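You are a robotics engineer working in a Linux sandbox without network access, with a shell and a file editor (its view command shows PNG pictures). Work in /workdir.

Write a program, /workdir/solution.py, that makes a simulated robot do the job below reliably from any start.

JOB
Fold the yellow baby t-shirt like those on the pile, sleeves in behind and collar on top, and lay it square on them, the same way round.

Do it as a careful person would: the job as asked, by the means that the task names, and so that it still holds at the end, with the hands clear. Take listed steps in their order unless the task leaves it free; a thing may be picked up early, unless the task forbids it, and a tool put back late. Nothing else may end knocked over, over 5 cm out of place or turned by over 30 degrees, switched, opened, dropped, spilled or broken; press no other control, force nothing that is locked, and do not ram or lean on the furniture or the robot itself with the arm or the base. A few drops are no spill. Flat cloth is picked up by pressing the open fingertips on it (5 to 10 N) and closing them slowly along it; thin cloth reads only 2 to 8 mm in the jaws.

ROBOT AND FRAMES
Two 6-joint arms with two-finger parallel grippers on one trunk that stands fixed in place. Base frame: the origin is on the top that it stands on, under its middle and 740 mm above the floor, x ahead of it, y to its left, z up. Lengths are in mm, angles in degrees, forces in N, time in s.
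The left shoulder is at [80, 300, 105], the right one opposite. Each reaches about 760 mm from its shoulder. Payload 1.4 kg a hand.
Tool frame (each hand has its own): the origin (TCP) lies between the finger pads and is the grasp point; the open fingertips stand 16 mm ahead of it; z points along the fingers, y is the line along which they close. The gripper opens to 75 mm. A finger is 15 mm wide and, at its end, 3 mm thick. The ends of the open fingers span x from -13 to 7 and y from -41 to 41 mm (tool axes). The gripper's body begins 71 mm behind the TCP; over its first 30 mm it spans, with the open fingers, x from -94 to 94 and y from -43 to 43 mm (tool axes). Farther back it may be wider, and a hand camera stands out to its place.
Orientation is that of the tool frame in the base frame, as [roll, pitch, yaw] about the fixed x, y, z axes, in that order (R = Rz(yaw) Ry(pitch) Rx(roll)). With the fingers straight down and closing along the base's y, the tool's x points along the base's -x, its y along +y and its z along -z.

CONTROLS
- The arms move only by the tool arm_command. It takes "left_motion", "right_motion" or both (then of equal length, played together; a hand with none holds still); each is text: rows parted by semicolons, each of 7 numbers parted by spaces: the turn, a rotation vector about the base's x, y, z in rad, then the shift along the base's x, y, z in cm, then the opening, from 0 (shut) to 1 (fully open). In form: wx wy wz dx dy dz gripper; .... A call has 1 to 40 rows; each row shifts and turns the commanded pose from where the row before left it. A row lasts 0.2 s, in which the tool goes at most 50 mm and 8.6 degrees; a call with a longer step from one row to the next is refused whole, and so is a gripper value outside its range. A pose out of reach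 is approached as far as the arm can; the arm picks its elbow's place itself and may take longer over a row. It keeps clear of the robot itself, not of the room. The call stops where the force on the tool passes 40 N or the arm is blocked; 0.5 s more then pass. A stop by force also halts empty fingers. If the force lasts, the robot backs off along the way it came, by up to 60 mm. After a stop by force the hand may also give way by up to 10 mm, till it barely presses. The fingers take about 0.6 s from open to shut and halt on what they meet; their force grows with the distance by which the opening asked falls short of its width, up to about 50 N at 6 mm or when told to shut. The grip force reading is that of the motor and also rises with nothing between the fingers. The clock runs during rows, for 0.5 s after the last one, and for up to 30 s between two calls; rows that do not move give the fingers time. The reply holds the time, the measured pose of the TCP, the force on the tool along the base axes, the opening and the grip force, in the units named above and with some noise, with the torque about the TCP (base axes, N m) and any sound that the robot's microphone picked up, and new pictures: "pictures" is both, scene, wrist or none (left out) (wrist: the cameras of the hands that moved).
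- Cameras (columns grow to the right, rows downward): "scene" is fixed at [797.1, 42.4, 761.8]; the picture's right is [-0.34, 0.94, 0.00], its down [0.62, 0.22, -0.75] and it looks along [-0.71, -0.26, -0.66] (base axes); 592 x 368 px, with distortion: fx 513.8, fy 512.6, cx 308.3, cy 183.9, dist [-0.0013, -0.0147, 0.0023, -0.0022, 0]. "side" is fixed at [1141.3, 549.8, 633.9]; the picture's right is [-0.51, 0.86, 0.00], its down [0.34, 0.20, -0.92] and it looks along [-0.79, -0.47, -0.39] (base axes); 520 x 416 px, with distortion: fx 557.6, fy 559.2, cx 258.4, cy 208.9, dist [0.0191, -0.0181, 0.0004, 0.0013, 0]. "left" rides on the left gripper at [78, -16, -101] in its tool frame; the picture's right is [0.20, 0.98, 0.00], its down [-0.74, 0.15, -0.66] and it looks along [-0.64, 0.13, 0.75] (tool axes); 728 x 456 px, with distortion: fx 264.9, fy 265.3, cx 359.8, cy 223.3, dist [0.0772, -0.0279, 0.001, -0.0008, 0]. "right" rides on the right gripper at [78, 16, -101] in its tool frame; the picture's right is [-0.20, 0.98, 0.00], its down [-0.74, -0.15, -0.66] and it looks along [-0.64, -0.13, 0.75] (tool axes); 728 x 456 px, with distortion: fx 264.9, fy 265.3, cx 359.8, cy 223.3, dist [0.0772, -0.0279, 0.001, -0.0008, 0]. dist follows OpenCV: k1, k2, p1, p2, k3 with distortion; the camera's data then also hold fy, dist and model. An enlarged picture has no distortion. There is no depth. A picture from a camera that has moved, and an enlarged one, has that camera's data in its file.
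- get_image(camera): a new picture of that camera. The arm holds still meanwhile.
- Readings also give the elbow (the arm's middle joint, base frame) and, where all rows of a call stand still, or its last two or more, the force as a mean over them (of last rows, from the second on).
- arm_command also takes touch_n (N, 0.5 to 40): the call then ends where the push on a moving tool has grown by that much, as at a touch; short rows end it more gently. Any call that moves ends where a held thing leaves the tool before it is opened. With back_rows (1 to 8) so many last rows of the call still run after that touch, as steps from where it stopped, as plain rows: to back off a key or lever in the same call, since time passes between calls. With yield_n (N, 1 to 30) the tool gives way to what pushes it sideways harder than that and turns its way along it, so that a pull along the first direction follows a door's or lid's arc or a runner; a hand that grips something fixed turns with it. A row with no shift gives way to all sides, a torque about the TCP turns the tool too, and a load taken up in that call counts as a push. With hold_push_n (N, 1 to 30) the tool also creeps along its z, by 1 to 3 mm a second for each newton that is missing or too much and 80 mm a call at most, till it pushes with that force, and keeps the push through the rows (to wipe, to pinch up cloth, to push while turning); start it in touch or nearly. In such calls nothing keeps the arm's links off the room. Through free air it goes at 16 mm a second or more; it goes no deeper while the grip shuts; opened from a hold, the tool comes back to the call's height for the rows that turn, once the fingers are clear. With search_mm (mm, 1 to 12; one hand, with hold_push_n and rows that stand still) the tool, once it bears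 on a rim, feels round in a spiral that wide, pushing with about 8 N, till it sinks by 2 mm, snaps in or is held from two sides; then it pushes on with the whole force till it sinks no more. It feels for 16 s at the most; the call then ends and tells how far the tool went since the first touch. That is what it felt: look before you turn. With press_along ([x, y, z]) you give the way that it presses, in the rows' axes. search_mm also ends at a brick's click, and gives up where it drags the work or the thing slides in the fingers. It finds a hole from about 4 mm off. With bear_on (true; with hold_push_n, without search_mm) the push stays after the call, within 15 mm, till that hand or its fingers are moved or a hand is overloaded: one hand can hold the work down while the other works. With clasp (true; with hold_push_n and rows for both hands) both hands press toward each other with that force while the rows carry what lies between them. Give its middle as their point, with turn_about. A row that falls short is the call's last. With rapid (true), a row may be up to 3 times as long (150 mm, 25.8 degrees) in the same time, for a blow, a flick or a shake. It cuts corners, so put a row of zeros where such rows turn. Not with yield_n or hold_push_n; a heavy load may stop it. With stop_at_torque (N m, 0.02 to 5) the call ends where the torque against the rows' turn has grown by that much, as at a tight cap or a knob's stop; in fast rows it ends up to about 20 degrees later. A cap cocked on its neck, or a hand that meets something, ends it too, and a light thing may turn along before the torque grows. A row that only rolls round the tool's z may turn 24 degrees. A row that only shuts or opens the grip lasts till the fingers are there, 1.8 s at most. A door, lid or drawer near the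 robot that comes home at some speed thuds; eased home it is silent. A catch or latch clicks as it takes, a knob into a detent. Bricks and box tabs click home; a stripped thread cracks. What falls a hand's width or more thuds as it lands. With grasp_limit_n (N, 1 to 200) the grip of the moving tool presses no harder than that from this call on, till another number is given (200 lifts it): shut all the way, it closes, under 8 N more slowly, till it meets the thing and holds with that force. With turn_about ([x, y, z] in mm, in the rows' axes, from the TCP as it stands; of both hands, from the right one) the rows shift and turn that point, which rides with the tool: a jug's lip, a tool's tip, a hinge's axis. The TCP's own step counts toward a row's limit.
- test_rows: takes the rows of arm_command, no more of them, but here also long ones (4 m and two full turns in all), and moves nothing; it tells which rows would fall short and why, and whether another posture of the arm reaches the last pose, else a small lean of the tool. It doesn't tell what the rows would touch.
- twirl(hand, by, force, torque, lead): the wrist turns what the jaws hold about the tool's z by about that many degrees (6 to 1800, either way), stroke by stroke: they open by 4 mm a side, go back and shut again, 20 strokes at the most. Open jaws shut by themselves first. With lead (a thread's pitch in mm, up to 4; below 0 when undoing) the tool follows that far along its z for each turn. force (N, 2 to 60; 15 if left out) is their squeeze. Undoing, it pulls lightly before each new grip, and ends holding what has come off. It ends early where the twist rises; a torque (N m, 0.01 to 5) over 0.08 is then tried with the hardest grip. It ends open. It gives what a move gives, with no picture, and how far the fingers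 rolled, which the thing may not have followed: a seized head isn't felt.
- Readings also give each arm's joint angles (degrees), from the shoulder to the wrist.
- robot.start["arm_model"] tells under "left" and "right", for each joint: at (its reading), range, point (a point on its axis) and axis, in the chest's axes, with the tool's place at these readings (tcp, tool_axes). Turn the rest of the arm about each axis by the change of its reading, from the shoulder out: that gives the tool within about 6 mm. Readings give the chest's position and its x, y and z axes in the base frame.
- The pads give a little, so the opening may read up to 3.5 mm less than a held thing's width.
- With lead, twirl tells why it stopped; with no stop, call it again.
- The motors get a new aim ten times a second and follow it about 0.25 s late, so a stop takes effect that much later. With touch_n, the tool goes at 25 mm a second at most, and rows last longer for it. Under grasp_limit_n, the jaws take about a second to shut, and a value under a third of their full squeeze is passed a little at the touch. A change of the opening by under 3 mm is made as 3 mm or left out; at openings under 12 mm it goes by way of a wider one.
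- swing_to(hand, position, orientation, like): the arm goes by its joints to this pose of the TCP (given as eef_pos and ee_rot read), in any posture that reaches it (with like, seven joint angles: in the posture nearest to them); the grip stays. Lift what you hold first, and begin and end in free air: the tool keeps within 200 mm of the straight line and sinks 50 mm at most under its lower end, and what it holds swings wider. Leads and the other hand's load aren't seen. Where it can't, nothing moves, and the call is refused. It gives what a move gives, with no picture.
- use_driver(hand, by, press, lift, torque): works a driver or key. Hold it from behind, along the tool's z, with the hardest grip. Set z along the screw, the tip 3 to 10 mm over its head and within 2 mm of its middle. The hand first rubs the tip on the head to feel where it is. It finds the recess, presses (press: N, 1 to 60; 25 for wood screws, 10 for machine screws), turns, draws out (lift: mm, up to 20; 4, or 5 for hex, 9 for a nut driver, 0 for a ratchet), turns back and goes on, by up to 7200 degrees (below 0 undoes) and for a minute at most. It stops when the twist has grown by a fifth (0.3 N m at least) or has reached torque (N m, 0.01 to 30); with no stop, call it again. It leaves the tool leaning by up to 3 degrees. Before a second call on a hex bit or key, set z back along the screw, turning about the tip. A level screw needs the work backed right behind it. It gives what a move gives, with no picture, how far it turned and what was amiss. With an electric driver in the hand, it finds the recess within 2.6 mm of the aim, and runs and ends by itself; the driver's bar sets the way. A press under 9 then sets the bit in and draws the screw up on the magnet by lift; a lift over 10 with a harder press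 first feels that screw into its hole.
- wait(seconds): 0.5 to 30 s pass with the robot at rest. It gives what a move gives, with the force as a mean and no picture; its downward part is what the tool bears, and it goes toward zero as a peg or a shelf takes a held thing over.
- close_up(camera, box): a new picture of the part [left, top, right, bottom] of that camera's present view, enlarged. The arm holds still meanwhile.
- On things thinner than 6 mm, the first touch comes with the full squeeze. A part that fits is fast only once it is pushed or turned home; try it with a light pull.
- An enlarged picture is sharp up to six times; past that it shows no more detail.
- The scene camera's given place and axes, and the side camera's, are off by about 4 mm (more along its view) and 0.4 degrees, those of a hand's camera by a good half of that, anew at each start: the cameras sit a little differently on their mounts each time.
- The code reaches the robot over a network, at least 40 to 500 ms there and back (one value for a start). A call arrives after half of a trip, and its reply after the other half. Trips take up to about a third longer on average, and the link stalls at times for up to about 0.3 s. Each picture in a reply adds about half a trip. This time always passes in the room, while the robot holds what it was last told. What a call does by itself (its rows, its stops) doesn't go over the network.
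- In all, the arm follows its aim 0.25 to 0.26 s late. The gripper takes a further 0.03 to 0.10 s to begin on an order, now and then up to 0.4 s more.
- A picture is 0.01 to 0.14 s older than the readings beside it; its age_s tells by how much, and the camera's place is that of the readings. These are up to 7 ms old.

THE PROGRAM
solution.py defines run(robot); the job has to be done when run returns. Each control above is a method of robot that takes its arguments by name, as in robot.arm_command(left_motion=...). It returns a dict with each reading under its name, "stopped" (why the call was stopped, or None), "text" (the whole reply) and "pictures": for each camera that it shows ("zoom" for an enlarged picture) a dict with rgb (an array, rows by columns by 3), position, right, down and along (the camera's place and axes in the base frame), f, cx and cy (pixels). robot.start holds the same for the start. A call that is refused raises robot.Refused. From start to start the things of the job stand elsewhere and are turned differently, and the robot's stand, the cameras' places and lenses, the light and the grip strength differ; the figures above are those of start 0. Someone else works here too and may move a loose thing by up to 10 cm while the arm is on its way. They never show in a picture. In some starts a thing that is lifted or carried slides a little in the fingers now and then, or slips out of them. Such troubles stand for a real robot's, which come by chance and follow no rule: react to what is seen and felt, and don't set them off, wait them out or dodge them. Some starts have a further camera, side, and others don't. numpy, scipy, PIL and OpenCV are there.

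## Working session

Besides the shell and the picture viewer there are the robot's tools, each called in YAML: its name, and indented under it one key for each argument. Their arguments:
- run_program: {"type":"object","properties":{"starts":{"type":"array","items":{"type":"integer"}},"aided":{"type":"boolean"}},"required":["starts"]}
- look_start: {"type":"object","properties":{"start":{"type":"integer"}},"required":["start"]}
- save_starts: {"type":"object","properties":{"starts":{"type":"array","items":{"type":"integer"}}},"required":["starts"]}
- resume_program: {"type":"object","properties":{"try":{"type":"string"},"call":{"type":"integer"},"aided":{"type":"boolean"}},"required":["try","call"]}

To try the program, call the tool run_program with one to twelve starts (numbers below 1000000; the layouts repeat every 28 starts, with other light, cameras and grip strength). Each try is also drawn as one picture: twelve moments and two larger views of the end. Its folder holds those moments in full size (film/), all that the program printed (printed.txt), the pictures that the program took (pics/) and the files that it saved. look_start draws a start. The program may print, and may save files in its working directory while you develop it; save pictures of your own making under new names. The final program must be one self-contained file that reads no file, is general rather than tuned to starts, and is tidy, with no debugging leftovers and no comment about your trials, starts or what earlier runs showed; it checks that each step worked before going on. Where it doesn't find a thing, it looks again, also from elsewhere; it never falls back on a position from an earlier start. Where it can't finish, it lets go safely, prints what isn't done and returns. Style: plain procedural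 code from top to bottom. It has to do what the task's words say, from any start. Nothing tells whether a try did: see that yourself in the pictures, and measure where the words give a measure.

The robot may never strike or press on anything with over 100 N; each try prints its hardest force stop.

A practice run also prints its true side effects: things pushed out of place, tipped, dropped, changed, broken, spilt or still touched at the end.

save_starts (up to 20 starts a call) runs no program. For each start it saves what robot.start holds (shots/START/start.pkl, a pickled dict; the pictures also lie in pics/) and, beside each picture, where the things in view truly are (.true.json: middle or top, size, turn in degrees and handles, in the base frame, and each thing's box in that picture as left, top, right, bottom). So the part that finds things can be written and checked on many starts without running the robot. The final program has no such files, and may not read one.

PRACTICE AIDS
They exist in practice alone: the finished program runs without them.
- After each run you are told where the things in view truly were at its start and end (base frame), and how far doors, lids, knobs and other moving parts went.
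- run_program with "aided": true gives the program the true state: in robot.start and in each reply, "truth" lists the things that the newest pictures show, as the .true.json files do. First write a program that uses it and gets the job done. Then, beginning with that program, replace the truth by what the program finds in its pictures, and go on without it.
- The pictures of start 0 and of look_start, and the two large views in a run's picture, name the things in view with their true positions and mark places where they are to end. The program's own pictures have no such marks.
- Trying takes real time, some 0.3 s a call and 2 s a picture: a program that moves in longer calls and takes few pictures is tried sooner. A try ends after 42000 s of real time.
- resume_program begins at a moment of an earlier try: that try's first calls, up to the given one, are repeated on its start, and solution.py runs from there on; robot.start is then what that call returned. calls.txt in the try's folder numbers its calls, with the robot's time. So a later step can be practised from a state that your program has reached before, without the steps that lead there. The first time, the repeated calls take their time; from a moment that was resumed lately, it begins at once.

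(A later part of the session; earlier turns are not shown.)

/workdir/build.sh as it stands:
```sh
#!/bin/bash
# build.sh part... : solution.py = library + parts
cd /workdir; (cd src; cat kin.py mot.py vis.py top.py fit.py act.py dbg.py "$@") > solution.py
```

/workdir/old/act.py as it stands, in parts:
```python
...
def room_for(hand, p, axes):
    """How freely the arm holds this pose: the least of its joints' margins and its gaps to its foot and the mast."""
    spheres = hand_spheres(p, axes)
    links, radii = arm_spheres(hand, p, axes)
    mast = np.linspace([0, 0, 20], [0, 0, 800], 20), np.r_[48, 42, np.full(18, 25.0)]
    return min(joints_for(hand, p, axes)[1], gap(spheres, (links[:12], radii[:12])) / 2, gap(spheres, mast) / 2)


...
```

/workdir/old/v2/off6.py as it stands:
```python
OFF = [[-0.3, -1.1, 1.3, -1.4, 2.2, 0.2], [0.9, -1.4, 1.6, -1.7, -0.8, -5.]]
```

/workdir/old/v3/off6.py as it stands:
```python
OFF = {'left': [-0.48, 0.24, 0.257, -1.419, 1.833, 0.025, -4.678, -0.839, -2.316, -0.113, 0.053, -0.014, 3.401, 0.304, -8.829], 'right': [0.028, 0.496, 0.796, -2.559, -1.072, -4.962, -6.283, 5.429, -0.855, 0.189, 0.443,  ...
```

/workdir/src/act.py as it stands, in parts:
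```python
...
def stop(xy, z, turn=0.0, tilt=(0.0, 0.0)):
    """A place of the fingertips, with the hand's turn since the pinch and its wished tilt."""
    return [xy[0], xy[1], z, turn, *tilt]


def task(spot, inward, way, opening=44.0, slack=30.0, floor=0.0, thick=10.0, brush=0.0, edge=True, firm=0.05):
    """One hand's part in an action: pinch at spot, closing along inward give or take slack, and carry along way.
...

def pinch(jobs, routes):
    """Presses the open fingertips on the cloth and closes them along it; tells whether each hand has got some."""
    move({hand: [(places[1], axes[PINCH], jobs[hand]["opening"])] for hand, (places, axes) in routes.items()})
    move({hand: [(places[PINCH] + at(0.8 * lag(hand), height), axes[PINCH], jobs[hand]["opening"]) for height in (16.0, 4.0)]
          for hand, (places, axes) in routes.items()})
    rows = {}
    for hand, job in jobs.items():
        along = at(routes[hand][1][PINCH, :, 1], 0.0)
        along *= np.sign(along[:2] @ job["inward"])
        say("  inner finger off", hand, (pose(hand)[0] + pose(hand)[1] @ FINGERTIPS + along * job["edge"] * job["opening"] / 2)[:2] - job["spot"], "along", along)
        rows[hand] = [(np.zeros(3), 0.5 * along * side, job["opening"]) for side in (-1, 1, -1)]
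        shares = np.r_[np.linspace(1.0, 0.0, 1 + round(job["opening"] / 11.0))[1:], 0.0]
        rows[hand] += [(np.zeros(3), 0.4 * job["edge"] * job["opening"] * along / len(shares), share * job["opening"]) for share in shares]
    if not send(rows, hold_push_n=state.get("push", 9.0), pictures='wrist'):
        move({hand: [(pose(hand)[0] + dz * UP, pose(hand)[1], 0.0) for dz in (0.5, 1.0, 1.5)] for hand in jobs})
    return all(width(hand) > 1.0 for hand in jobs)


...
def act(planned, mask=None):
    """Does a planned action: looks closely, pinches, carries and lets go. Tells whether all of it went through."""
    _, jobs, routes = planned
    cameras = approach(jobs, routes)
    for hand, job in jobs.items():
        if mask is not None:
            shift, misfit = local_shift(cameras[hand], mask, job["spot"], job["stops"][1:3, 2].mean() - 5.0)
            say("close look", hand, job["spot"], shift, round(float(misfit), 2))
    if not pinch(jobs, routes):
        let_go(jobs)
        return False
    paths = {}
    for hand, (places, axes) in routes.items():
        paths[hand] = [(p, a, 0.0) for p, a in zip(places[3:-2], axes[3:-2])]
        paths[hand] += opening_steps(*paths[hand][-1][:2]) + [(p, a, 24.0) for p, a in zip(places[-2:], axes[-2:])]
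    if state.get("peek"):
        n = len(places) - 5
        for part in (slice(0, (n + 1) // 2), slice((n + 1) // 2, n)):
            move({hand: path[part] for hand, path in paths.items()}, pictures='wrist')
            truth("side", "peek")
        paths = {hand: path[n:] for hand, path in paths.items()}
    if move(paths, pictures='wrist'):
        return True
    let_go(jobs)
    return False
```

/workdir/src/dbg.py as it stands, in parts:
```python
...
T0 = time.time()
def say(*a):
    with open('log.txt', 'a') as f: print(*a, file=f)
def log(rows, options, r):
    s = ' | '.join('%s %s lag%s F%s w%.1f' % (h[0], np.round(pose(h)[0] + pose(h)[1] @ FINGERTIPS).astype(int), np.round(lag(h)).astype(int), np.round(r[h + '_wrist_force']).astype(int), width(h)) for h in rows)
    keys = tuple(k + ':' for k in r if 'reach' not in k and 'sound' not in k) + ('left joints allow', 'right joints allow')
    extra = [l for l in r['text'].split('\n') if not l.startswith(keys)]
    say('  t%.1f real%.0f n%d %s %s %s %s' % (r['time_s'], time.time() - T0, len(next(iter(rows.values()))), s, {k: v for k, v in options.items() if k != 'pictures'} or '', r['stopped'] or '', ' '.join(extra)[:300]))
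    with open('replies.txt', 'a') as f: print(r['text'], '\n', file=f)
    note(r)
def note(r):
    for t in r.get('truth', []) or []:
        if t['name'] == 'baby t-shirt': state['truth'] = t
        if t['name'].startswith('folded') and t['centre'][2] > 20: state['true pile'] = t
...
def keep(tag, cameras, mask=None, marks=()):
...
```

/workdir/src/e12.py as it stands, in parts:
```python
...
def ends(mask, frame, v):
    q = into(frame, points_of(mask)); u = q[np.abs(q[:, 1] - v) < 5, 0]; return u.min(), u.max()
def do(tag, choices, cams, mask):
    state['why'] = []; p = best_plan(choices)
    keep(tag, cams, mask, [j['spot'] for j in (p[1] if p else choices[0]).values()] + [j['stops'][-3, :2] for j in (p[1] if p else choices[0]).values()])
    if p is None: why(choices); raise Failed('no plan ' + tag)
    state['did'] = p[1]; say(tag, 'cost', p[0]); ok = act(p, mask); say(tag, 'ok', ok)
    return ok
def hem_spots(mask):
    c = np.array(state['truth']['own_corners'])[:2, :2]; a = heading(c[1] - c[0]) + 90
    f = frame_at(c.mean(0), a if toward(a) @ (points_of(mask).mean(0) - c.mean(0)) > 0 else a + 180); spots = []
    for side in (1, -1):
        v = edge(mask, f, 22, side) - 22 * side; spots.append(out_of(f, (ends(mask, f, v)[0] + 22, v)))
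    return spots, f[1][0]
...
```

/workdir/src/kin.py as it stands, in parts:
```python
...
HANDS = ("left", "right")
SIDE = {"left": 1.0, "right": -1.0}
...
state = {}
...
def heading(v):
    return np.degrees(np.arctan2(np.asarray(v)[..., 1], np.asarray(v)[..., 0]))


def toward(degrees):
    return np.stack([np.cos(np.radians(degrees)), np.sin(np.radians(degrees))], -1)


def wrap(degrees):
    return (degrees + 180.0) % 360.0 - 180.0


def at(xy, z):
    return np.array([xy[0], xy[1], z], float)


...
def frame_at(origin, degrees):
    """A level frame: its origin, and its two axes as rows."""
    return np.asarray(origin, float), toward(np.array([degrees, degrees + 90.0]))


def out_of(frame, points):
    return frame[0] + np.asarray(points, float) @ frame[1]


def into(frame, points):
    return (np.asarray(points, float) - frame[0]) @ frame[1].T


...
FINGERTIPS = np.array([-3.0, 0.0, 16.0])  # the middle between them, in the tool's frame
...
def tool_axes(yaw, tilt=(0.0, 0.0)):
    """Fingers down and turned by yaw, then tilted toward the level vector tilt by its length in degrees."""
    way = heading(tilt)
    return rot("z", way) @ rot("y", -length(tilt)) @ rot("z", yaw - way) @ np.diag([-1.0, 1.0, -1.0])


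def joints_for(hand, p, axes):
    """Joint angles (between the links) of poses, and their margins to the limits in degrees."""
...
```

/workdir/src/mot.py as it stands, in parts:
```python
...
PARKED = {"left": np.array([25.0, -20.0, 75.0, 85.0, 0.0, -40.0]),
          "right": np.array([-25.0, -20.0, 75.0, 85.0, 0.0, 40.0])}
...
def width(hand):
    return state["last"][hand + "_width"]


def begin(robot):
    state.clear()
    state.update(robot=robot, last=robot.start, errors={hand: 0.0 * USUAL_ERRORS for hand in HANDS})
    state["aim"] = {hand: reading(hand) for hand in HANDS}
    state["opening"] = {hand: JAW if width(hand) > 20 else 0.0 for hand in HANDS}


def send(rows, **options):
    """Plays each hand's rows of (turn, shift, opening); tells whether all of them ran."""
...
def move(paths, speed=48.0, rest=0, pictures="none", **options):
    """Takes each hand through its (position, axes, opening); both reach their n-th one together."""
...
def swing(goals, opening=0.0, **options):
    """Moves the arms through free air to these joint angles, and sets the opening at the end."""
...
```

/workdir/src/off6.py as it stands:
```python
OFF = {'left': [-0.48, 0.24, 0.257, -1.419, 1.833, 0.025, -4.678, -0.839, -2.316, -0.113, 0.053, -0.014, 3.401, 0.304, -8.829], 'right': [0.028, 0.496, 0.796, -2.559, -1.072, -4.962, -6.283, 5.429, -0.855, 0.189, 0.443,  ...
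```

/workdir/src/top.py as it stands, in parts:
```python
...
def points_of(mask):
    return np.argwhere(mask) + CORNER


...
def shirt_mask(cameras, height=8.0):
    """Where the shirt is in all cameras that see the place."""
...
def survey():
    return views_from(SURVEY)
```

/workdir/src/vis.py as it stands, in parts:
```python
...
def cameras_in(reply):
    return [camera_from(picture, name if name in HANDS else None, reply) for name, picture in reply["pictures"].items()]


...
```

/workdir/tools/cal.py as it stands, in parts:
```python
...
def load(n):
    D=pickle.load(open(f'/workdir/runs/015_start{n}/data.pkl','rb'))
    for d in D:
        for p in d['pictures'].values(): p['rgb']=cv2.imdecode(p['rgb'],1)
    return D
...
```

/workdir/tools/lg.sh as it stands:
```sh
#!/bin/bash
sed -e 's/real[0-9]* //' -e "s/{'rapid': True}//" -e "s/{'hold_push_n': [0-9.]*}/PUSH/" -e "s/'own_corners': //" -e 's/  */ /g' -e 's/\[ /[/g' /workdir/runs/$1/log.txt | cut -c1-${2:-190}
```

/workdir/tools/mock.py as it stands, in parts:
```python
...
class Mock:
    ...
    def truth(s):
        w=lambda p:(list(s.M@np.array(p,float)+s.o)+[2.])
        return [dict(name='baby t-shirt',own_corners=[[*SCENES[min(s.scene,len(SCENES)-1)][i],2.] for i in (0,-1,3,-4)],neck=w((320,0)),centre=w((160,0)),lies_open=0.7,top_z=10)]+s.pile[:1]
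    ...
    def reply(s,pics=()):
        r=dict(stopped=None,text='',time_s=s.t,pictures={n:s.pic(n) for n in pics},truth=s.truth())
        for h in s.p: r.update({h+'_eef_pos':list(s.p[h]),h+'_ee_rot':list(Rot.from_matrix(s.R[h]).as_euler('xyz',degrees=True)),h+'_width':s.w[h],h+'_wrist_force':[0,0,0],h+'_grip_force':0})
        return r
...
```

View /workdir/view/a.png

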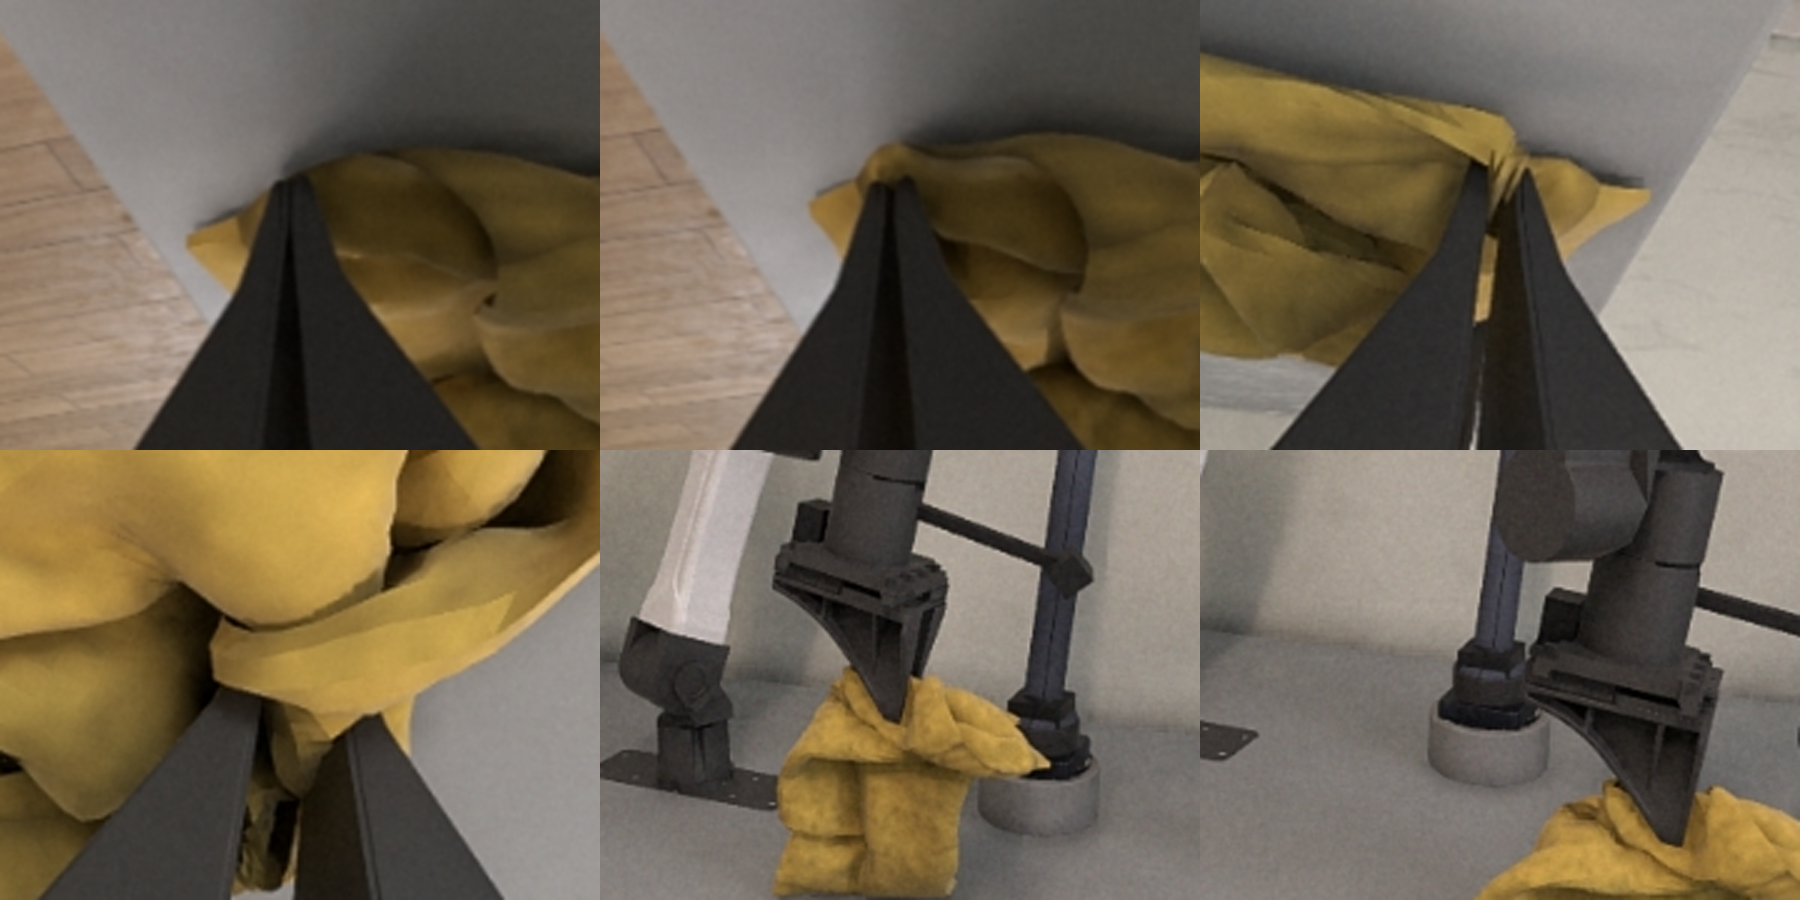

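```bash
cd /workdir; cat > tools/grip.py <<'E'
import sys,re,glob
for d in sys.argv[1:]:
    L=[l for l in open(d+'/log.txt') if re.match(r'  t\d',l)]
    R=[b for b in open(d+'/replies.txt').read().split('\n\n') if 'time_s' in b]
    g=lambda b,k:float(re.search(k+r': ([-\d.]+)',b).group(1))
    for i,l in enumerate(L):
        if 'hold_push' in l:
            print(d[-10:],l.split()[0],' | '.join(h[0]+' '+' '.join('%.1f/%.0f'%(g(b,h+'_width'),g(b,h+'_grip_force')) for b in R[i:i+3]) for h in('left','right') if ' %s ['%h[0] in l))
E
python3 tools/grip.py runs/01[3468]_start6 runs/019_start6 runs/02[01]_start6
```

```text
013_start6 t94.1 l 2.1/51 23.8/0 0.0/40 | r 3.0/8 23.8/0 0.0/39
013_start6 t113.9 l 3.0/5 24.0/0 0.0/39
013_start6 t127.8 r 3.0/15 24.0/0 0.0/39
013_start6 t142.3 r 2.2/51 24.2/0 0.0/38
013_start6 t155.7 r 2.6/12 23.7/0 0.0/40
013_start6 t171.9 l 2.6/51 2.6/51 2.6/51 | r 2.2/50 2.2/51 2.2/51
013_start6 t192.1 r 7.8/49 7.4/48 7.5/48
014_start6 t93.6 l 2.2/51 24.3/0 0.0/36 | r 2.2/51 24.3/0 0.0/36
014_start6 t115.9 l 2.9/51 39.8/0 0.0/39 | r 0.0/37 40.0/0 0.0/39
016_start6 t93.1 l 2.2/51 24.2/0 0.0/38 | r 2.1/42 24.2/0 0.0/39
016_start6 t114.5 l 3.0/50 23.8/0 23.8/0 | r 2.9/51 23.8/0 23.8/0
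016_start6 t142.8 l 4.5/12 24.5/0 0.0/35 | r 3.7/9 24.2/0 0.0/38
016_start6 t162.4 l 2.7/10 39.7/0 0.0/39 | r 0.0/36 40.0/0 0.0/39
018_start6 t93.3 l 2.2/51 24.3/0 0.0/36 | r 2.6/10 23.7/0 0.0/40
018_start6 t114.5 l 5.0/12 24.2/0 24.2/0 | r 3.5/9 24.3/0 24.3/0
018_start6 t139.7 l 4.5/15 24.3/0 0.0/36 | r 3.2/11 24.0/0 0.0/40
018_start6 t160.8 l 3.0/51 24.0/0 0.0/39 | r 4.2/9 23.8/0 0.0/40
018_start6 t181.4 l 1.9/51 39.8/0 0.0/39 | r 0.0/39 40.2/0 0.0/39
019_start6 t93.7 l 3.8/5 23.5/0 0.0/39 | r 1.9/7 24.0/0 0.0/40
019_start6 t115.9 l 3.5/9 3.0/6 24.0/0 | r 2.9/8 2.7/7 23.7/0
019_start6 t142.4 l 4.5/10 24.2/0 0.0/38 | r 3.8/11 23.7/0 0.0/40
019_start6 t163.0 l 4.3/13 23.8/0 0.0/39 | r 3.8/8 23.8/0 0.0/40
019_start6 t182.1 l 3.0/6 1.8/51 39.8/0 | r 2.4/51 2.4/51 40.3/0
019_start6 t199.8 l 1.9/51 1.8/51 39.7/0 | r 3.5/7 3.4/6 40.3/0
019_start6 t217.7 l 1.4/51 0.0/39 40.0/0 | r 2.2/50 2.2/51 40.3/0
020_start6 t93.7 l 2.6/51 24.5/0 0.0/35 | r 1.9/7 24.0/0 0.0/40
020_start6 t116.9 l 3.8/7 3.5/6 23.5/0 | r 3.2/10 2.9/8 23.7/0
020_start6 t146.0 l 4.2/52 24.0/0 0.0/38 | r 3.7/10 24.3/0 0.0/36
020_start6 t165.4 l 2.9/6 23.8/0 0.0/39 | r 4.2/14 24.2/0 0.0/39
020_start6 t183.4 l 0.0/39 39.8/0 0.0/39 | r 0.0/39 40.0/0 0.0/39
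020_start6 t200.0 l 2.6/51 39.7/0 0.0/39 | r 0.0/37 40.0/0 0.0/39
020_start6 t216.4 l 3.2/7 24.0/0 0.0/39 | r 1.9/2 23.8/0 0.0/39
020_start6 t235.0 r 2.1/16 1.9/15 1.9/15
021_start6 t147.5 l 4.5/51 24.3/0 0.0/36 | r 3.5/10 24.3/0 0.0/36
021_start6 t168.7 l 5.1/13 23.5/0 0.0/39 | r 2.9/8 23.8/0 0.0/39
021_start6 t188.8 l 3.5/7 39.7/0 0.0/40 | r 0.0/36 40.0/0 0.0/39
021_start6 t205.3 l 2.9/51 23.7/0 0.0/40 | r 1.3/51 24.2/0 0.0/38
021_start6 t224.2 r 0.0/40 40.0/0 0.0/39
021_start6 t238.4 r 2.6/22 2.4/21 2.4/22
```

```bash
cd /workdir
cat > src/e13.py <<'E'

def edge(mask, frame, u, side):
    q = into(frame, points_of(mask)); return side * (side * q[np.abs(q[:, 0] - u) < 5, 1]).max()
def clamp(xy, z, way, tilt, opening, flip=0.0):
    axes = tool_axes(way - 90 + flip, tilt * toward(way)); s = -np.sign(axes[2, 1])
    return at(xy, z) - axes @ (FINGERTIPS + [0, s * (opening / 2 + 3), 0]), axes, opening
def check(h, path):
    P, A = np.array([p[0] for p in path]), np.array([p[1] for p in path]); r = room_for(h, P, A)[0]; say('room', r.min(1).round(), r.argmin(1))
    return path
def run(robot):
    begin(robot); note(robot.start); state['errors'] = {h: np.array(OFF[h]) for h in HANDS}; h = 'right'
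    cams = cameras_in(robot.start) if 'left' in robot.start['pictures'] and robot.start['time_s'] > 1 else survey()
    mask = shirt_mask(cams, 18.0); f = frame_at((150.3, -50), -2.2); q = into(f, points_of(mask)); lo, hi = q[:, 0].min(), q[:, 0].max(); u = lo + 72
    e = out_of(f, (u, edge(mask, f, u, -1))); way = 100.0; w = toward(way); P = frame_at((275, 166), 5.0)
    keep('packet', cams, mask, [e, e + 40 * w])
    p, a, _ = clamp(e - 14 * w, 70, way, 45, 75); swing({**PARKED, h: joints_for(h, p, a)[0]}, 75.0)
    move({h: check(h, [clamp(e - 14 * w, z, way, 45, 75) for z in (25, 3)])})
    send({h: [(np.zeros(3), at(w, 0) * 0.5, 75.0)] * 3}, hold_push_n=3.0, press_along=[0, 0, -1], pictures='wrist')
    z = -4.0
    move({h: check(h, [clamp(e + d * w, z, way, 45, o) for d, o in ((-5, 65), (3, 54), (11, 43), (20, 33), (29, 24), (38, 16), (41, 0), (42, 0))])}, pictures='wrist'); truth('side')
    c = e + 42 * w; b = out_of(P, (lo + (hi - lo) / 2 - u, 70))
    move({h: check(h, [clamp(c + 10 * w, 50, way, 35, 0), clamp(c + 50 * w, 120, way, 15, 0), clamp(c + 80 * w, 190, way, 5, 0), clamp((c + 80 * w + b) / 2, 195, 90, 10, 0, 90)])}); truth('side')
    B = lambda v, z, t, o=0: clamp(out_of(P, (lo + (hi - lo) / 2 - u, v)), z, 80, t, o, 180)
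    move({h: check(h, [B(75, 195, 25), B(70, 160, 30), B(30, 135, 35), B(-5, 100, 45), B(-32, 48, 55)])}, pictures='wrist'); truth('side')
    move({h: check(h, [B(-34, 46, 55, 40), B(-40, 46, 55, 50), B(-65, 45, 50, 50), B(-100, 45, 45, 50), B(-125, 70, 45, 50)])})
    cams = survey(); keep('end', cams, shirt_mask(cams, 55.0)); truth('side')
    print('real', int(time.time() - T0))
E
./build.sh off6.py e13.py; SCENE=5 python3 tools/mock.py 6; grep room /tmp/mock/log.txt
```

```text
WARN call 6 ('right', 'joint') (16, array([ 63.,  53.,   0., 119.,   5., -27.]), -35, array([286., 123., 212.]))
WARN call 7 ('right', 'joint') (10, array([ 70.,  49.,  15.,  86.,   5., -99.]), -2, array([284., 229., 177.]))
real 0
mock 6 t 24 held 14 calls 9
room [31. 20.] [9 9]
room [15. 13. 11.  9.  8.  6.  4.  4.] [9 9 9 9 9 9 9 9]
room [ 37.  13. -28. -35.] [9 3 3 6]
room [-25.  -2.  15.  14.  14.] [6 6 5 5 5]
room [14. 14. 11.  8.  5.] [5 5 5 5 5]
```

```bash
cd /workdir; sed -i 's/120, way, 15, 0)/120, way - 15, 25, 0, 15)/; s/190, way, 5, 0)/190, way - 35, 30, 0, 35)/; s/195, 90, 10, 0, 90)/195, 65, 35, 0, 115)/; s/B(75, 195, 25), B(70, 160, 30), B(30, 135, 35)/B(75, 195, 45), B(70, 160, 45), B(30, 135, 45)/' src/e13.py; ./build.sh off6.py e13.py; SCENE=5 python3 tools/mock.py 6; grep room /tmp/mock/log.txt
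```

```text
real 0
mock 6 t 24 held 13 calls 9
room [31. 20.] [9 9]
room [15. 13. 11.  9.  8.  6.  4.  4.] [9 9 9 9 9 9 9 9]
room [37. 28. 25. 17.] [9 3 3 6]
room [17. 17. 15. 14. 14.] [5 5 5 5 5]
room [14. 14. 11.  8.  5.] [5 5 5 5 5]
```

resume_program:
  try: "021_start6"
  call: 76
  aided: true

```text
start 6: the program ran to its end; ended at 238 s after 12 calls; force stops 0; side effects: none; picture: runs/025_start6/film.png
truly, at the start (base frame, mm): baby t-shirt middle [324.0, -192.0, 28.0], its own corners (two of the hem, then the upper outer ends) [[347.0, -171.0, 1.0], [314.0, -150.0, 1.0], [268.0, -218.0, 1.0], [384.0, -113.0, 24.0]], the middle of its top edge [387.0, -243.0, 8.0], 25% lying open; folded baby t-shirt middle [275.0, 166.0, 30.0], turned 95.0 degrees; folded baby t-shirt middle [279.0, 164.0, 10.0], turned 92.0 degrees
truly, at the end (base frame, mm): baby t-shirt middle [311.0, 144.0, 52.0], its own corners (two of the hem, then the upper outer ends) [[232.0, 144.0, 62.0], [246.0, 231.0, 42.0], [377.0, 100.0, 19.0], [323.0, 117.0, 43.0]], the middle of its top edge [255.0, 74.0, 2.0], 26% lying open
real 288
```

```bash
cd /workdir; tools/lg.sh 025_start6 | grep -vE "close look|room"; cat > tools/sv.py <<'E'
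"""sv.py run: side views cropped about the cloth, held wrist views, top views"""
import sys,glob,cv2,numpy as np
d='/workdir/runs/'+sys.argv[1]; T=[]
for f in sorted(glob.glob(d+'/pics/*_side.png'))+[d+'/pics/'+n+'.png' for n in sys.argv[2:]]:
    im=cv2.imread(f); g=im.astype(float)+1
    if 'side' in f or 'scene' in f:
        m=(g[...,1]>1.9*g[...,0])&(g[...,2]>1.05*g[...,1])&(g[...,2]>70); y,x=np.median(np.argwhere(m),0).astype(int); x=np.clip(x,120,im.shape[1]-120); y=np.clip(y,90,im.shape[0]-90); im=im[y-90:y+90,x-120:x+120]
    else: im=im[40:400,120:600]
    T.append(cv2.resize(im,(480,360),interpolation=cv2.INTER_CUBIC))
for f in sorted(glob.glob(d+'/top*.png'))[-1:]: T.append(cv2.resize(cv2.imread(f)[60:480,:560],(480,360)))
while len(T)%3: T.append(0*T[0])
cv2.imwrite('/workdir/view/a.png',np.vstack([np.hstack(T[i:i+3]) for i in range(0,len(T),3)]))
E
ls runs/025_start6/pics/*.png | xargs -n1 basename | tr '\n' ' '; python3 tools/sv.py 025_start6 $(ls runs/025_start6/pics/*right.png | xargs -n1 basename | sed 's/.png//' | tail -3 | head -1)
```

```text
KEPT 1 packet area 25331 {'top_z': 52.0, [[414, -86, 21], [426, -30, 30], [397, 12, 19], [409, -31, 8]], 'lies_open': 0.3, 'neck': [480, -63, 3]}
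 t217.3 n6 l [322 386 276] lag[-4 7 3] F[2 0 3] w74.7 | r [351 -100 105] lag[1 -5 -6] F[0 1 1] w75.0 
 t218.4 n2 r [348 -101 38] lag[4 -3 -7] F[0 0 1] w75.0 
 t219.8 n3 r [352 -99 30] lag[-1 1 -3] F[0 1 1] w75.0 {'hold_push_n': 3.0, 'press_along': [0, 0, -1]} 
 t222.2 n8 r [345 -77 5] lag[2 1 -7] F[0 -2 5] w4.8 
TRUTH {'centre': [369, -40, 14], 'top_z': 59.0, [[412, -70, 21], [424, -25, 31], [398, 18, 19], [407, -23, 8]], 'lies_open': 0.29, 'neck': [475, -62, 4]}
 t226.4 n16 r [314 115 193] lag[2 4 2] F[-2 -4 -3] w4.6 
TRUTH {'centre': [315, 78, 84], 'top_z': 253.0, [[342, 163, 219], [276, 199, 81], [355, 71, 12], [310, 43, 15]], 'lies_open': 0.18, 'neck': [325, -34, 3]}
 t230.6 n16 r [303 134 49] lag[0 4 1] F[-2 -1 3] w4.6 
TRUTH {'centre': [310, 145, 52], 'top_z': 100.0, [[236, 152, 67], [246, 231, 42], [374, 98, 27], [321, 120, 43]], 'lies_open': 0.25, 'neck': [255, 75, 2]}
 t232.6 n5 r [321 65 95] lag[-6 -2 -5] F[-1 -1 -2] w49.9 
 t237.4 n20 l [347 10 433] lag[-3 2 2] F[-1 0 -1] w0.0 | r [350 -160 388] lag[-3 4 2] F[0 0 0] w0.0 
KEPT 2 end area 22319 {'top_z': 101.0, [[232, 144, 62], [246, 231, 42], [377, 100, 19], [323, 117, 43]], 'lies_open': 0.26, 'neck': [255, 74, 2]}
TRUTH {'centre': [311, 144, 52], 'top_z': 101.0, [[232, 144, 62], [246, 231, 42], [377, 100, 19], [323, 117, 43]], 'lies_open': 0.26, 'neck': [255, 74, 2]}
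106_left.png 106_right.png 109_right.png 110_right.png 112_side.png 114_side.png 115_right.png 116_side.png 118_left.png 118_right.png 120_side.png 
```

View /workdir/view/a.png

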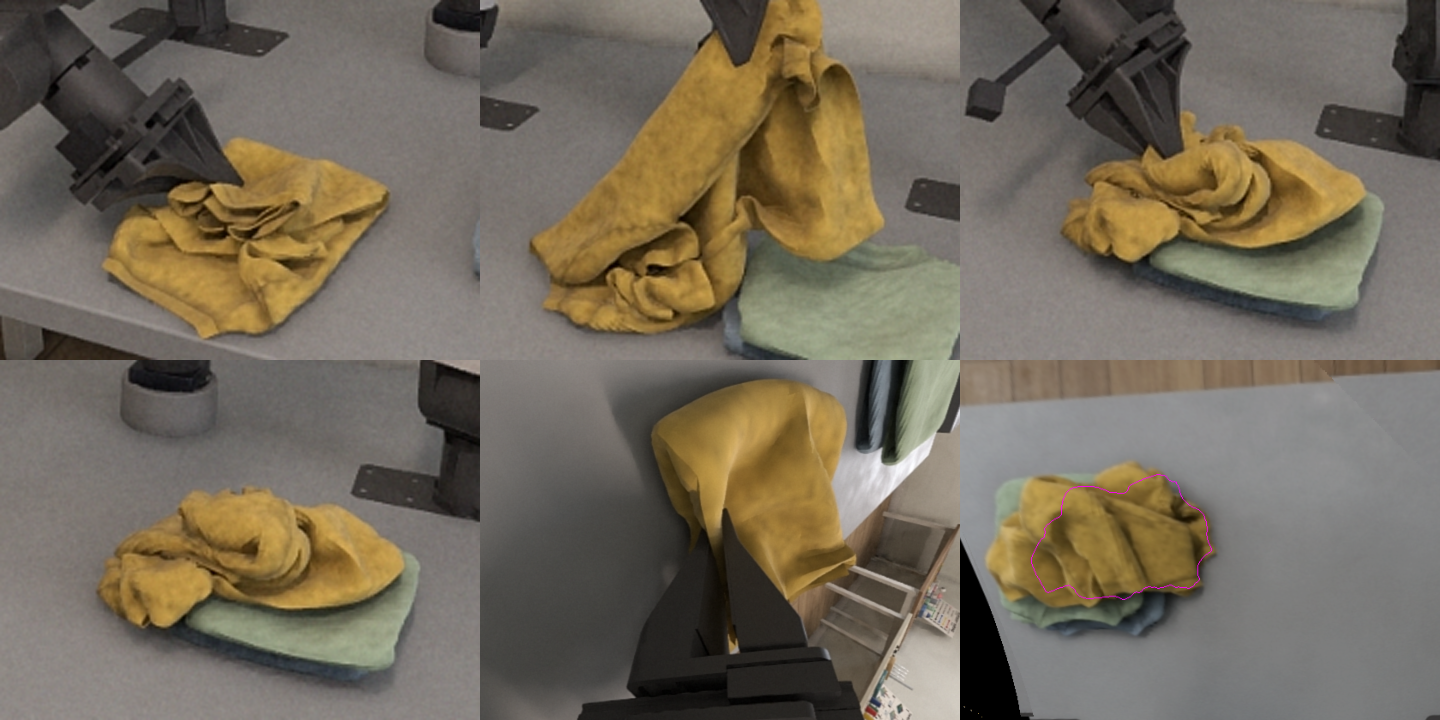

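```bash
cd /workdir
python3 - <<'E'
s=open('/workdir/src/e12.py').read()
head=s[:s.index('def hem_spots')]
open('/workdir/src/ex.py','w').write(head+'''def first():
    r = state['robot'].start
    return cameras_in(r) if state['last'] is r and 'left' in r['pictures'] and r['time_s'] > 1 else survey()
def run(robot):
    begin(robot); note(robot.start); state['errors'] = {h: np.array(OFF[h]) for h in HANDS}; state['f'] = frame_at((150.3, -50), -2.2)
    try: steps()
    except Failed as e: print(e)
    cams = survey(); keep('end', cams, shirt_mask(cams)); truth('side')
    print('real', int(time.time() - T0))
''')
open('/workdir/src/e14.py','w').write('''
def steps():
    cams = first(); mask = shirt_mask(cams, 8.0); f = state['f']; q = into(f, points_of(mask)); mid = q[:, 1].mean(); state['peek'] = True
    t = state['true pile']; P = frame_at(t['centre'][:2], t['yaw'] - 90); T = wrap(t['yaw'] - 90 - heading(f[1][0])); u = ends(mask, f, mid)[1]
    A = lambda a, z: stop(out_of(f, (u - a, mid)), z); B = lambda a, z, t=0: stop(out_of(P, (a, 0)), z, T, P[1][0] * t)
    way = [A(50, 60), A(80, 130), A(120, 195), B(95, 195), B(90, 160), B(50, 145), B(15, 120, 15), B(-15, 90, 35), B(-35, 62, 50)]
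    job = task(out_of(f, (u - 42, mid)), -f[1][0], way, 68.0, 15.0, thick=35.0, edge=False, firm=0.3)
    return do('transfer', [{h: job} for h in HANDS], cams, mask)
''')
open('/workdir/src/e15.py','w').write('''
def zlay():
    cams = first(); mask = shirt_mask(cams); f = state['f']; jobs = {}; q = into(f, points_of(mask)); top = q[:, 0].max(); state['peek'] = True
    t = state['true pile']; P = frame_at(t['centre'][:2], t['yaw'] - 90); T = wrap(t['yaw'] - 90 - heading(f[1][0]))
    mid = (edge(mask, f, top - 40, 1) + edge(mask, f, top - 40, -1)) / 2
    for h in HANDS:
        v = SIDE[h] * 58; u = ends(mask, f, mid + v)[1]
        A = lambda a, z: stop(out_of(f, (u - a, mid + v)), z); B = lambda a, z, t=0: stop(out_of(P, (a, v)), z, T, P[1][0] * t)
        way = [A(55, 50), A(130, 150), A(220, 270), B(-65, 360), B(-65, 355), B(-55, 320), B(20, 265), B(90, 195), B(60, 150), B(0, 115, 15), B(-35, 90, 30), B(-48, 64, 40)]
        jobs[h] = task(out_of(f, (u - 36, mid + v)), -f[1][0], way, 48.0, thick=25.0)
    return do('z', [jobs], cams, mask)
def steps(): zlay() or zlay()
''')
s=open('/workdir/src/act.py').read()
s=s.replace("return all(width(hand) > 1.0 for hand in jobs)","return all(map(holds, jobs))").replace("def pinch(jobs",'''def holds(hand):
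    return width(hand) > 1.0 and state["last"][hand + "_grip_force"] > 3.5


def pinch(jobs''').replace(", pictures='wrist')",")")
s=s.replace("for part in (slice(0, (n + 1) // 2), slice((n + 1) // 2, n)):","for part in (slice(0, n - 6), slice(n - 6, n - 4), slice(n - 4, n)):")
open('/workdir/src/act.py','w').write(s)
m=open('/workdir/tools/mock.py').read().replace("h+'_grip_force':0","h+'_grip_force':10"); open('/workdir/tools/mock.py','w').write(m)
E
./build.sh off6.py ex.py e15.py; SCENE=4 python3 tools/mock.py 6; grep -E "cost|WHY" /tmp/mock/log.txt; ./build.sh off6.py ex.py e14.py; SCENE=5 python3 tools/mock.py 6; grep -E "cost|WHY" /tmp/mock/log.txt
python3 - <<'E'
import json,glob
o=[]
for n in range(28):
    p=[t for f in glob.glob(f'/workdir/shots/{n}/pics/*.true.json') for t in json.load(open(f))['things'] if t['name'].startswith('folded') and t['centre'][2]>20]
    o.append((n,int(p[0]['centre'][0]),int(p[0]['centre'][1]),int(p[0]['yaw'])) if p else (n,))
print(o); json.dump(o,open('/workdir/tools/piles.json','w'))
E
```

```text
real 11
mock 6 t 26 held 12 calls 10
z cost 28.73226250535856
real 0
mock 6 t 23 held 10 calls 10
transfer cost 6.16701260712859
[(0, 265, 149, 90), (1, 275, 183, 97), (2, 259, 213, 91), (3, 320, 184, 92), (4, 232, 225, 95), (5, 239, 199, 91), (6, 275, 166, 95), (7, 125, -557, -89), (8, 270, 173, 87), (9, 288, 192, 90), (10, 223, 217, 90), (11, 244, 263, 98), (12, 224, 141, 90), (13, 300, 166, 94), (14, 186, -504, -82), (15, 287, 167, 95), (16, 300, 190, 89), (17, 270, 141, 95), (18, 275, 144, 87), (19, 139, -537, -86), (20, 302, 163, 85), (21, 306, 208, 90), (22, 279, 180, 96), (23,), (24, 276, 258, 96), (25, 237, 199, 90), (26, 328, 161, 92), (27, 252, 256, 95)]
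```

resume_program:
  try: "021_start6"
  call: 76
  aided: true

```text
start 6: the program crashed; ended at 215 s after 0 calls; force stops 0; side effects: none; picture: runs/026_start6/film.png
truly, at the start (base frame, mm): baby t-shirt middle [324.0, -192.0, 28.0], its own corners (two of the hem, then the upper outer ends) [[347.0, -171.0, 1.0], [314.0, -150.0, 1.0], [268.0, -218.0, 1.0], [384.0, -113.0, 24.0]], the middle of its top edge [387.0, -243.0, 8.0], 25% lying open; folded baby t-shirt middle [275.0, 166.0, 30.0], turned 95.0 degrees; folded baby t-shirt middle [279.0, 164.0, 10.0], turned 92.0 degrees
truly, at the end (base frame, mm): baby t-shirt middle [371.0, -50.0, 15.0], its own corners (two of the hem, then the upper outer ends) [[414.0, -86.0, 21.0], [426.0, -30.0, 30.0], [397.0, 12.0, 19.0], [409.0, -31.0, 8.0]], the middle of its top edge [480.0, -63.0, 3.0], 30% lying open
Traceback (most recent call last):
  File "solution.py", line 843, in run
    try: steps()
         ~~~~~^^
  File "solution.py", line 850, in steps
    t = state['true pile']; P = frame_at(t['centre'][:2], t['yaw'] - 90); T = wrap(t['yaw'] - 90 - heading(f[1][0])); u = ends(mask, f, mid)[1]
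        ~~~~~^^^^^^^^^^^^^
KeyError: 'true pile'
```

```bash
cd /workdir; sed -i "s/    try: steps()/    truth('side')\n    try: steps()/" src/ex.py; (cat src/e14.py | sed 's/def steps/def steps14/'; cat src/e15.py | sed 's/def steps/def steps15/'; echo "def steps(): steps14() if state['robot'].start['time_s'] > 200 else steps15()") > src/e16.py; ./build.sh off6.py ex.py e16.py; python3 -m py_compile solution.py && echo ok
```

```text
ok
```

resume_program:
  try: "021_start6"
  call: 76
  aided: true

```text
start 6: the program crashed; ended at 215 s after 1 calls; force stops 0; side effects: none; picture: runs/027_start6/film.png
truly, at the start (base frame, mm): baby t-shirt middle [324.0, -192.0, 28.0], its own corners (two of the hem, then the upper outer ends) [[347.0, -171.0, 1.0], [314.0, -150.0, 1.0], [268.0, -218.0, 1.0], [384.0, -113.0, 24.0]], the middle of its top edge [387.0, -243.0, 8.0], 25% lying open; folded baby t-shirt middle [275.0, 166.0, 30.0], turned 95.0 degrees; folded baby t-shirt middle [279.0, 164.0, 10.0], turned 92.0 degrees
truly, at the end (base frame, mm): baby t-shirt middle [371.0, -50.0, 15.0], its own corners (two of the hem, then the upper outer ends) [[414.0, -86.0, 21.0], [426.0, -30.0, 30.0], [397.0, 12.0, 19.0], [409.0, -31.0, 8.0]], the middle of its top edge [480.0, -63.0, 3.0], 30% lying open
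Traceback (most recent call last):
  File "solution.py", line 844, in run
    try: steps()
         ~~~~~^^
  File "solution.py", line 868, in steps
    def steps(): steps14() if state['robot'].start['time_s'] > 200 else steps15()
                 ~~~~~~~^^
  File "solution.py", line 851, in steps14
    t = state['true pile']; P = frame_at(t['centre'][:2], t['yaw'] - 90); T = wrap(t['yaw'] - 90 - heading(f[1][0])); u = ends(mask, f, mid)[1]
        ~~~~~^^^^^^^^^^^^^
KeyError: 'true pile'
```

resume_program:
  try: "021_start6"
  call: 64
  aided: true

```text
start 6: the program crashed; ended at 180 s after 1 calls; force stops 0; side effects: none; picture: runs/028_start6/film.png
truly, at the start (base frame, mm): baby t-shirt middle [324.0, -192.0, 28.0], its own corners (two of the hem, then the upper outer ends) [[347.0, -171.0, 1.0], [314.0, -150.0, 1.0], [268.0, -218.0, 1.0], [384.0, -113.0, 24.0]], the middle of its top edge [387.0, -243.0, 8.0], 25% lying open; folded baby t-shirt middle [275.0, 166.0, 30.0], turned 95.0 degrees; folded baby t-shirt middle [279.0, 164.0, 10.0], turned 92.0 degrees
truly, at the end (base frame, mm): baby t-shirt middle [328.0, -51.0, 10.0], its own corners (two of the hem, then the upper outer ends) [[159.0, -85.0, 14.0], [162.0, -35.0, 16.0], [395.0, 8.0, 26.0], [412.0, -32.0, 8.0]], the middle of its top edge [483.0, -65.0, 3.0], 50% lying open
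Traceback (most recent call last):
  File "solution.py", line 844, in run
    try: steps()
         ~~~~~^^
  File "solution.py", line 868, in steps
    def steps(): steps14() if state['robot'].start['time_s'] > 200 else steps15()
                                                                        ~~~~~~~^^
  File "solution.py", line 867, in steps15
    def steps15(): zlay() or zlay()
                   ~~~~^^
  File "solution.py", line 859, in zlay
    t = state['true pile']; P = frame_at(t['centre'][:2], t['yaw'] - 90); T = wrap(t['yaw'] - 90 - heading(f[1][0]))
        ~~~~~^^^^^^^^^^^^^
KeyError: 'true pile'
```

```bash
cd /workdir; sed -i "s/^    truth('side')$/    state['true pile'] = dict(centre=[275, 166, 30], yaw=95)/" src/ex.py; ./build.sh off6.py ex.py e16.py; SCENE=4 python3 tools/mock.py 6
```

```text
real 12
mock 6 t 26 held 12 calls 10
```

resume_program:
  try: "021_start6"
  call: 76
  aided: true

```text
start 6: the program ran to its end; ended at 244 s after 13 calls; force stops 0; side effects: none; picture: runs/029_start6/film.png
truly, at the start (base frame, mm): baby t-shirt middle [324.0, -192.0, 28.0], its own corners (two of the hem, then the upper outer ends) [[347.0, -171.0, 1.0], [314.0, -150.0, 1.0], [268.0, -218.0, 1.0], [384.0, -113.0, 24.0]], the middle of its top edge [387.0, -243.0, 8.0], 25% lying open; folded baby t-shirt middle [275.0, 166.0, 30.0], turned 95.0 degrees; folded baby t-shirt middle [279.0, 164.0, 10.0], turned 92.0 degrees
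truly, at the end (base frame, mm): baby t-shirt middle [250.0, 178.0, 64.0], its own corners (two of the hem, then the upper outer ends) [[233.0, 126.0, 60.0], [190.0, 140.0, 56.0], [173.0, 211.0, 70.0], [216.0, 177.0, 83.0]], the middle of its top edge [283.0, 187.0, 81.0], 21% lying open; folded baby t-shirt middle [291.0, 194.0, 30.0], turned 92.0 degrees
real 259
```

resume_program:
  try: "021_start6"
  call: 64
  aided: true

```text
start 6: the program ran to its end; ended at 227 s after 13 calls; force stops 0; side effects: none; picture: runs/030_start6/film.png
truly, at the start (base frame, mm): baby t-shirt middle [324.0, -192.0, 28.0], its own corners (two of the hem, then the upper outer ends) [[347.0, -171.0, 1.0], [314.0, -150.0, 1.0], [268.0, -218.0, 1.0], [384.0, -113.0, 24.0]], the middle of its top edge [387.0, -243.0, 8.0], 25% lying open; folded baby t-shirt middle [275.0, 166.0, 30.0], turned 95.0 degrees; folded baby t-shirt middle [279.0, 164.0, 10.0], turned 92.0 degrees
truly, at the end (base frame, mm): baby t-shirt middle [320.0, -58.0, 9.0], its own corners (two of the hem, then the upper outer ends) [[152.0, -80.0, 15.0], [159.0, -32.0, 16.0], [397.0, -4.0, 19.0], [401.0, -43.0, 11.0]], the middle of its top edge [471.0, -73.0, 2.0], 48% lying open
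real 162
```

```bash
cd /workdir; tools/lg.sh 029_start6 | grep -vE "close look|room"; tools/lg.sh 030_start6 | grep -vE "close look|room|KEPT"; python3 tools/grip.py runs/030_start6; python3 tools/sv.py 029_start6 $(ls runs/029_start6/pics/*right.png | xargs -n1 basename | sed 's/.png//' | tail -2 | head -1)
```

```text
KEPT 1 transfer area 26047 {'top_z': 52.0, [[414, -86, 21], [426, -30, 30], [397, 12, 19], [409, -31, 8]], 'lies_open': 0.3, 'neck': [480, -63, 3]}
transfer cost 8.155478747425517
 t219.2 n14 l [429 -58 106] lag[-2 3 0] F[-4 4 -2] w67.7 | r [318 -385 283] lag[-2 -4 -3] F[1 0 3] w68.0 
 t220.6 n2 l [426 -52 55] lag[1 -2 -1] F[0 -1 1] w67.7 
 t221.7 n2 l [425 -54 9] lag[2 -2 0] F[0 0 2] w67.8 
 inner finger off left [-1.7 0.3] along [-1. 0. -0.]
 t231.0 n10 l [427 -67 3] lag[0 5 -6] F[-4 3 10] w4.8 PUSH 
 t233.7 n10 l [363 93 193] lag[0 6 5] F[3 -2 2] w4.6 
TRUTH peek {'centre': [349, 109, 164], 'top_z': 246.0, [[363, 63, 196], [364, 109, 214], [345, 169, 208], [358, 122, 207]], 'lies_open': 0.17, 'neck': [388, 116, 159]}
 t235.2 n3 l [357 171 153] lag[7 3 9] F[2 -1 0] w4.6 
TRUTH peek {'centre': [347, 189, 126], 'top_z': 210.0, [[364, 141, 153], [362, 183, 177], [338, 242, 178], [355, 197, 172]], 'lies_open': 0.17, 'neck': [387, 200, 125]}
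 t237.2 n5 l [239 162 60] lag[0 1 5] F[0 0 2] w4.6 
TRUTH peek {'centre': [252, 180, 67], 'top_z': 122.0, [[243, 133, 65], [236, 167, 87], [196, 217, 93], [230, 181, 84]], 'lies_open': 0.16, 'neck': [277, 190, 78]}
 t239.2 n5 l [199 151 114] lag[-9 8 7] F[0 0 0] w23.7 
transfer ok True
 t243.3 n17 l [345 11 429] lag[0 1 6] F[0 0 -1] w0.0 | r [347 -155 389] lag[0 -1 1] F[-2 0 -4] w0.0 
KEPT 2 end area 18327 {'top_z': 119.0, [[233, 126, 60], [190, 140, 56], [173, 211, 70], [216, 177, 83]], 'lies_open': 0.21, 'neck': [283, 187, 81]}
TRUTH {'centre': [250, 178, 64], 'top_z': 119.0, [[233, 126, 60], [190, 140, 56], [173, 211, 70], [216, 177, 83]], 'lies_open': 0.21, 'neck': [283, 187, 81]}
z cost 27.750418557381607
 t194.3 n15 l [463 -7 97] lag[0 -2 -1] F[4 -2 2] w47.7 | r [463 -122 96] lag[-1 -3 -2] F[-6 -1 -1] w48.3 
 t195.7 n2 l [462 -9 50] lag[0 -1 -5] F[0 0 2] w47.7 | r [457 -125 42] lag[5 0 1] F[4 1 0] w48.3 
 t196.9 n2 l [461 -9 13] lag[1 -1 -3] F[0 1 2] w47.7 | r [465 -125 11] lag[2 -1 -3] F[0 0 2] w48.3 
 inner finger off left [-0.7 1. ] along [-1. 0.2 -0. ]
 inner finger off right [2.1 0.3] along [-1. 0.1 0. ]
 t199.2 n8 l [449 -23 4] lag[-8 5 -6] F[4 1 7] w6.1 | r [453 -119 -5] lag[-6 2 -2] F[4 -1 9] w0.0 PUSH 
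 t200.4 n3 l [459 -29 49] lag[-9 6 0] F[1 0 -1] w40.0 | r [460 -119 36] lag[-6 -1 4] F[1 0 0] w40.0 
z ok False
 t205.2 n20 l [350 9 438] lag[-5 3 -3] F[-2 0 -4] w0.0 | r [346 -157 387] lag[0 1 3] F[-2 0 -2] w0.0 
z cost 28.714704180775655
 t216.4 n15 l [446 -11 94] lag[2 -2 2] F[2 -2 2] w47.7 | r [455 -127 96] lag[-3 -2 -2] F[-6 -2 -1] w47.7 
 t217.9 n2 l [445 -11 46] lag[3 -3 -1] F[-1 1 1] w47.7 | r [448 -130 44] lag[4 1 -1] F[2 1 0] w47.7 
 t219.0 n2 l [448 -14 12] lag[3 -2 -2] F[0 1 1] w47.7 | r [455 -130 10] lag[1 1 -2] F[-1 0 2] w47.7 
 inner finger off left [0.2 0. ] along [-1. 0.2 -0. ]
 inner finger off right [2.2 -1.1] along [-1. 0.2 0. ]
 t221.3 n8 l [434 -25 3] lag[-5 4 -5] F[4 1 10] w6.2 | r [446 -123 -5] lag[-9 3 -2] F[4 -1 8] w1.9 PUSH 
 t222.6 n3 l [439 -27 44] lag[-5 2 4] F[1 0 0] w40.2 | r [455 -125 35] lag[-9 2 5] F[1 -1 -2] w39.8 
z ok False
 t226.3 n15 l [344 9 435] lag[1 3 0] F[2 -1 3] w0.0 | r [352 -158 388] lag[-5 2 2] F[0 0 0] w0.0 
TRUTH {'centre': [320, -58, 9], 'top_z': 40.0, [[152, -80, 15], [159, -32, 16], [397, -4, 19], [401, -43, 11]], 'lies_open': 0.48, 'neck': [471, -73, 2]}
030_start6 t199.2 l 6.1/7 40.0/0 0.0/39 | r 0.0/39 40.0/0 0.0/39
030_start6 t221.3 l 6.2/22 40.2/0 0.0/37 | r 1.9/0 39.8/0 0.0/39
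```

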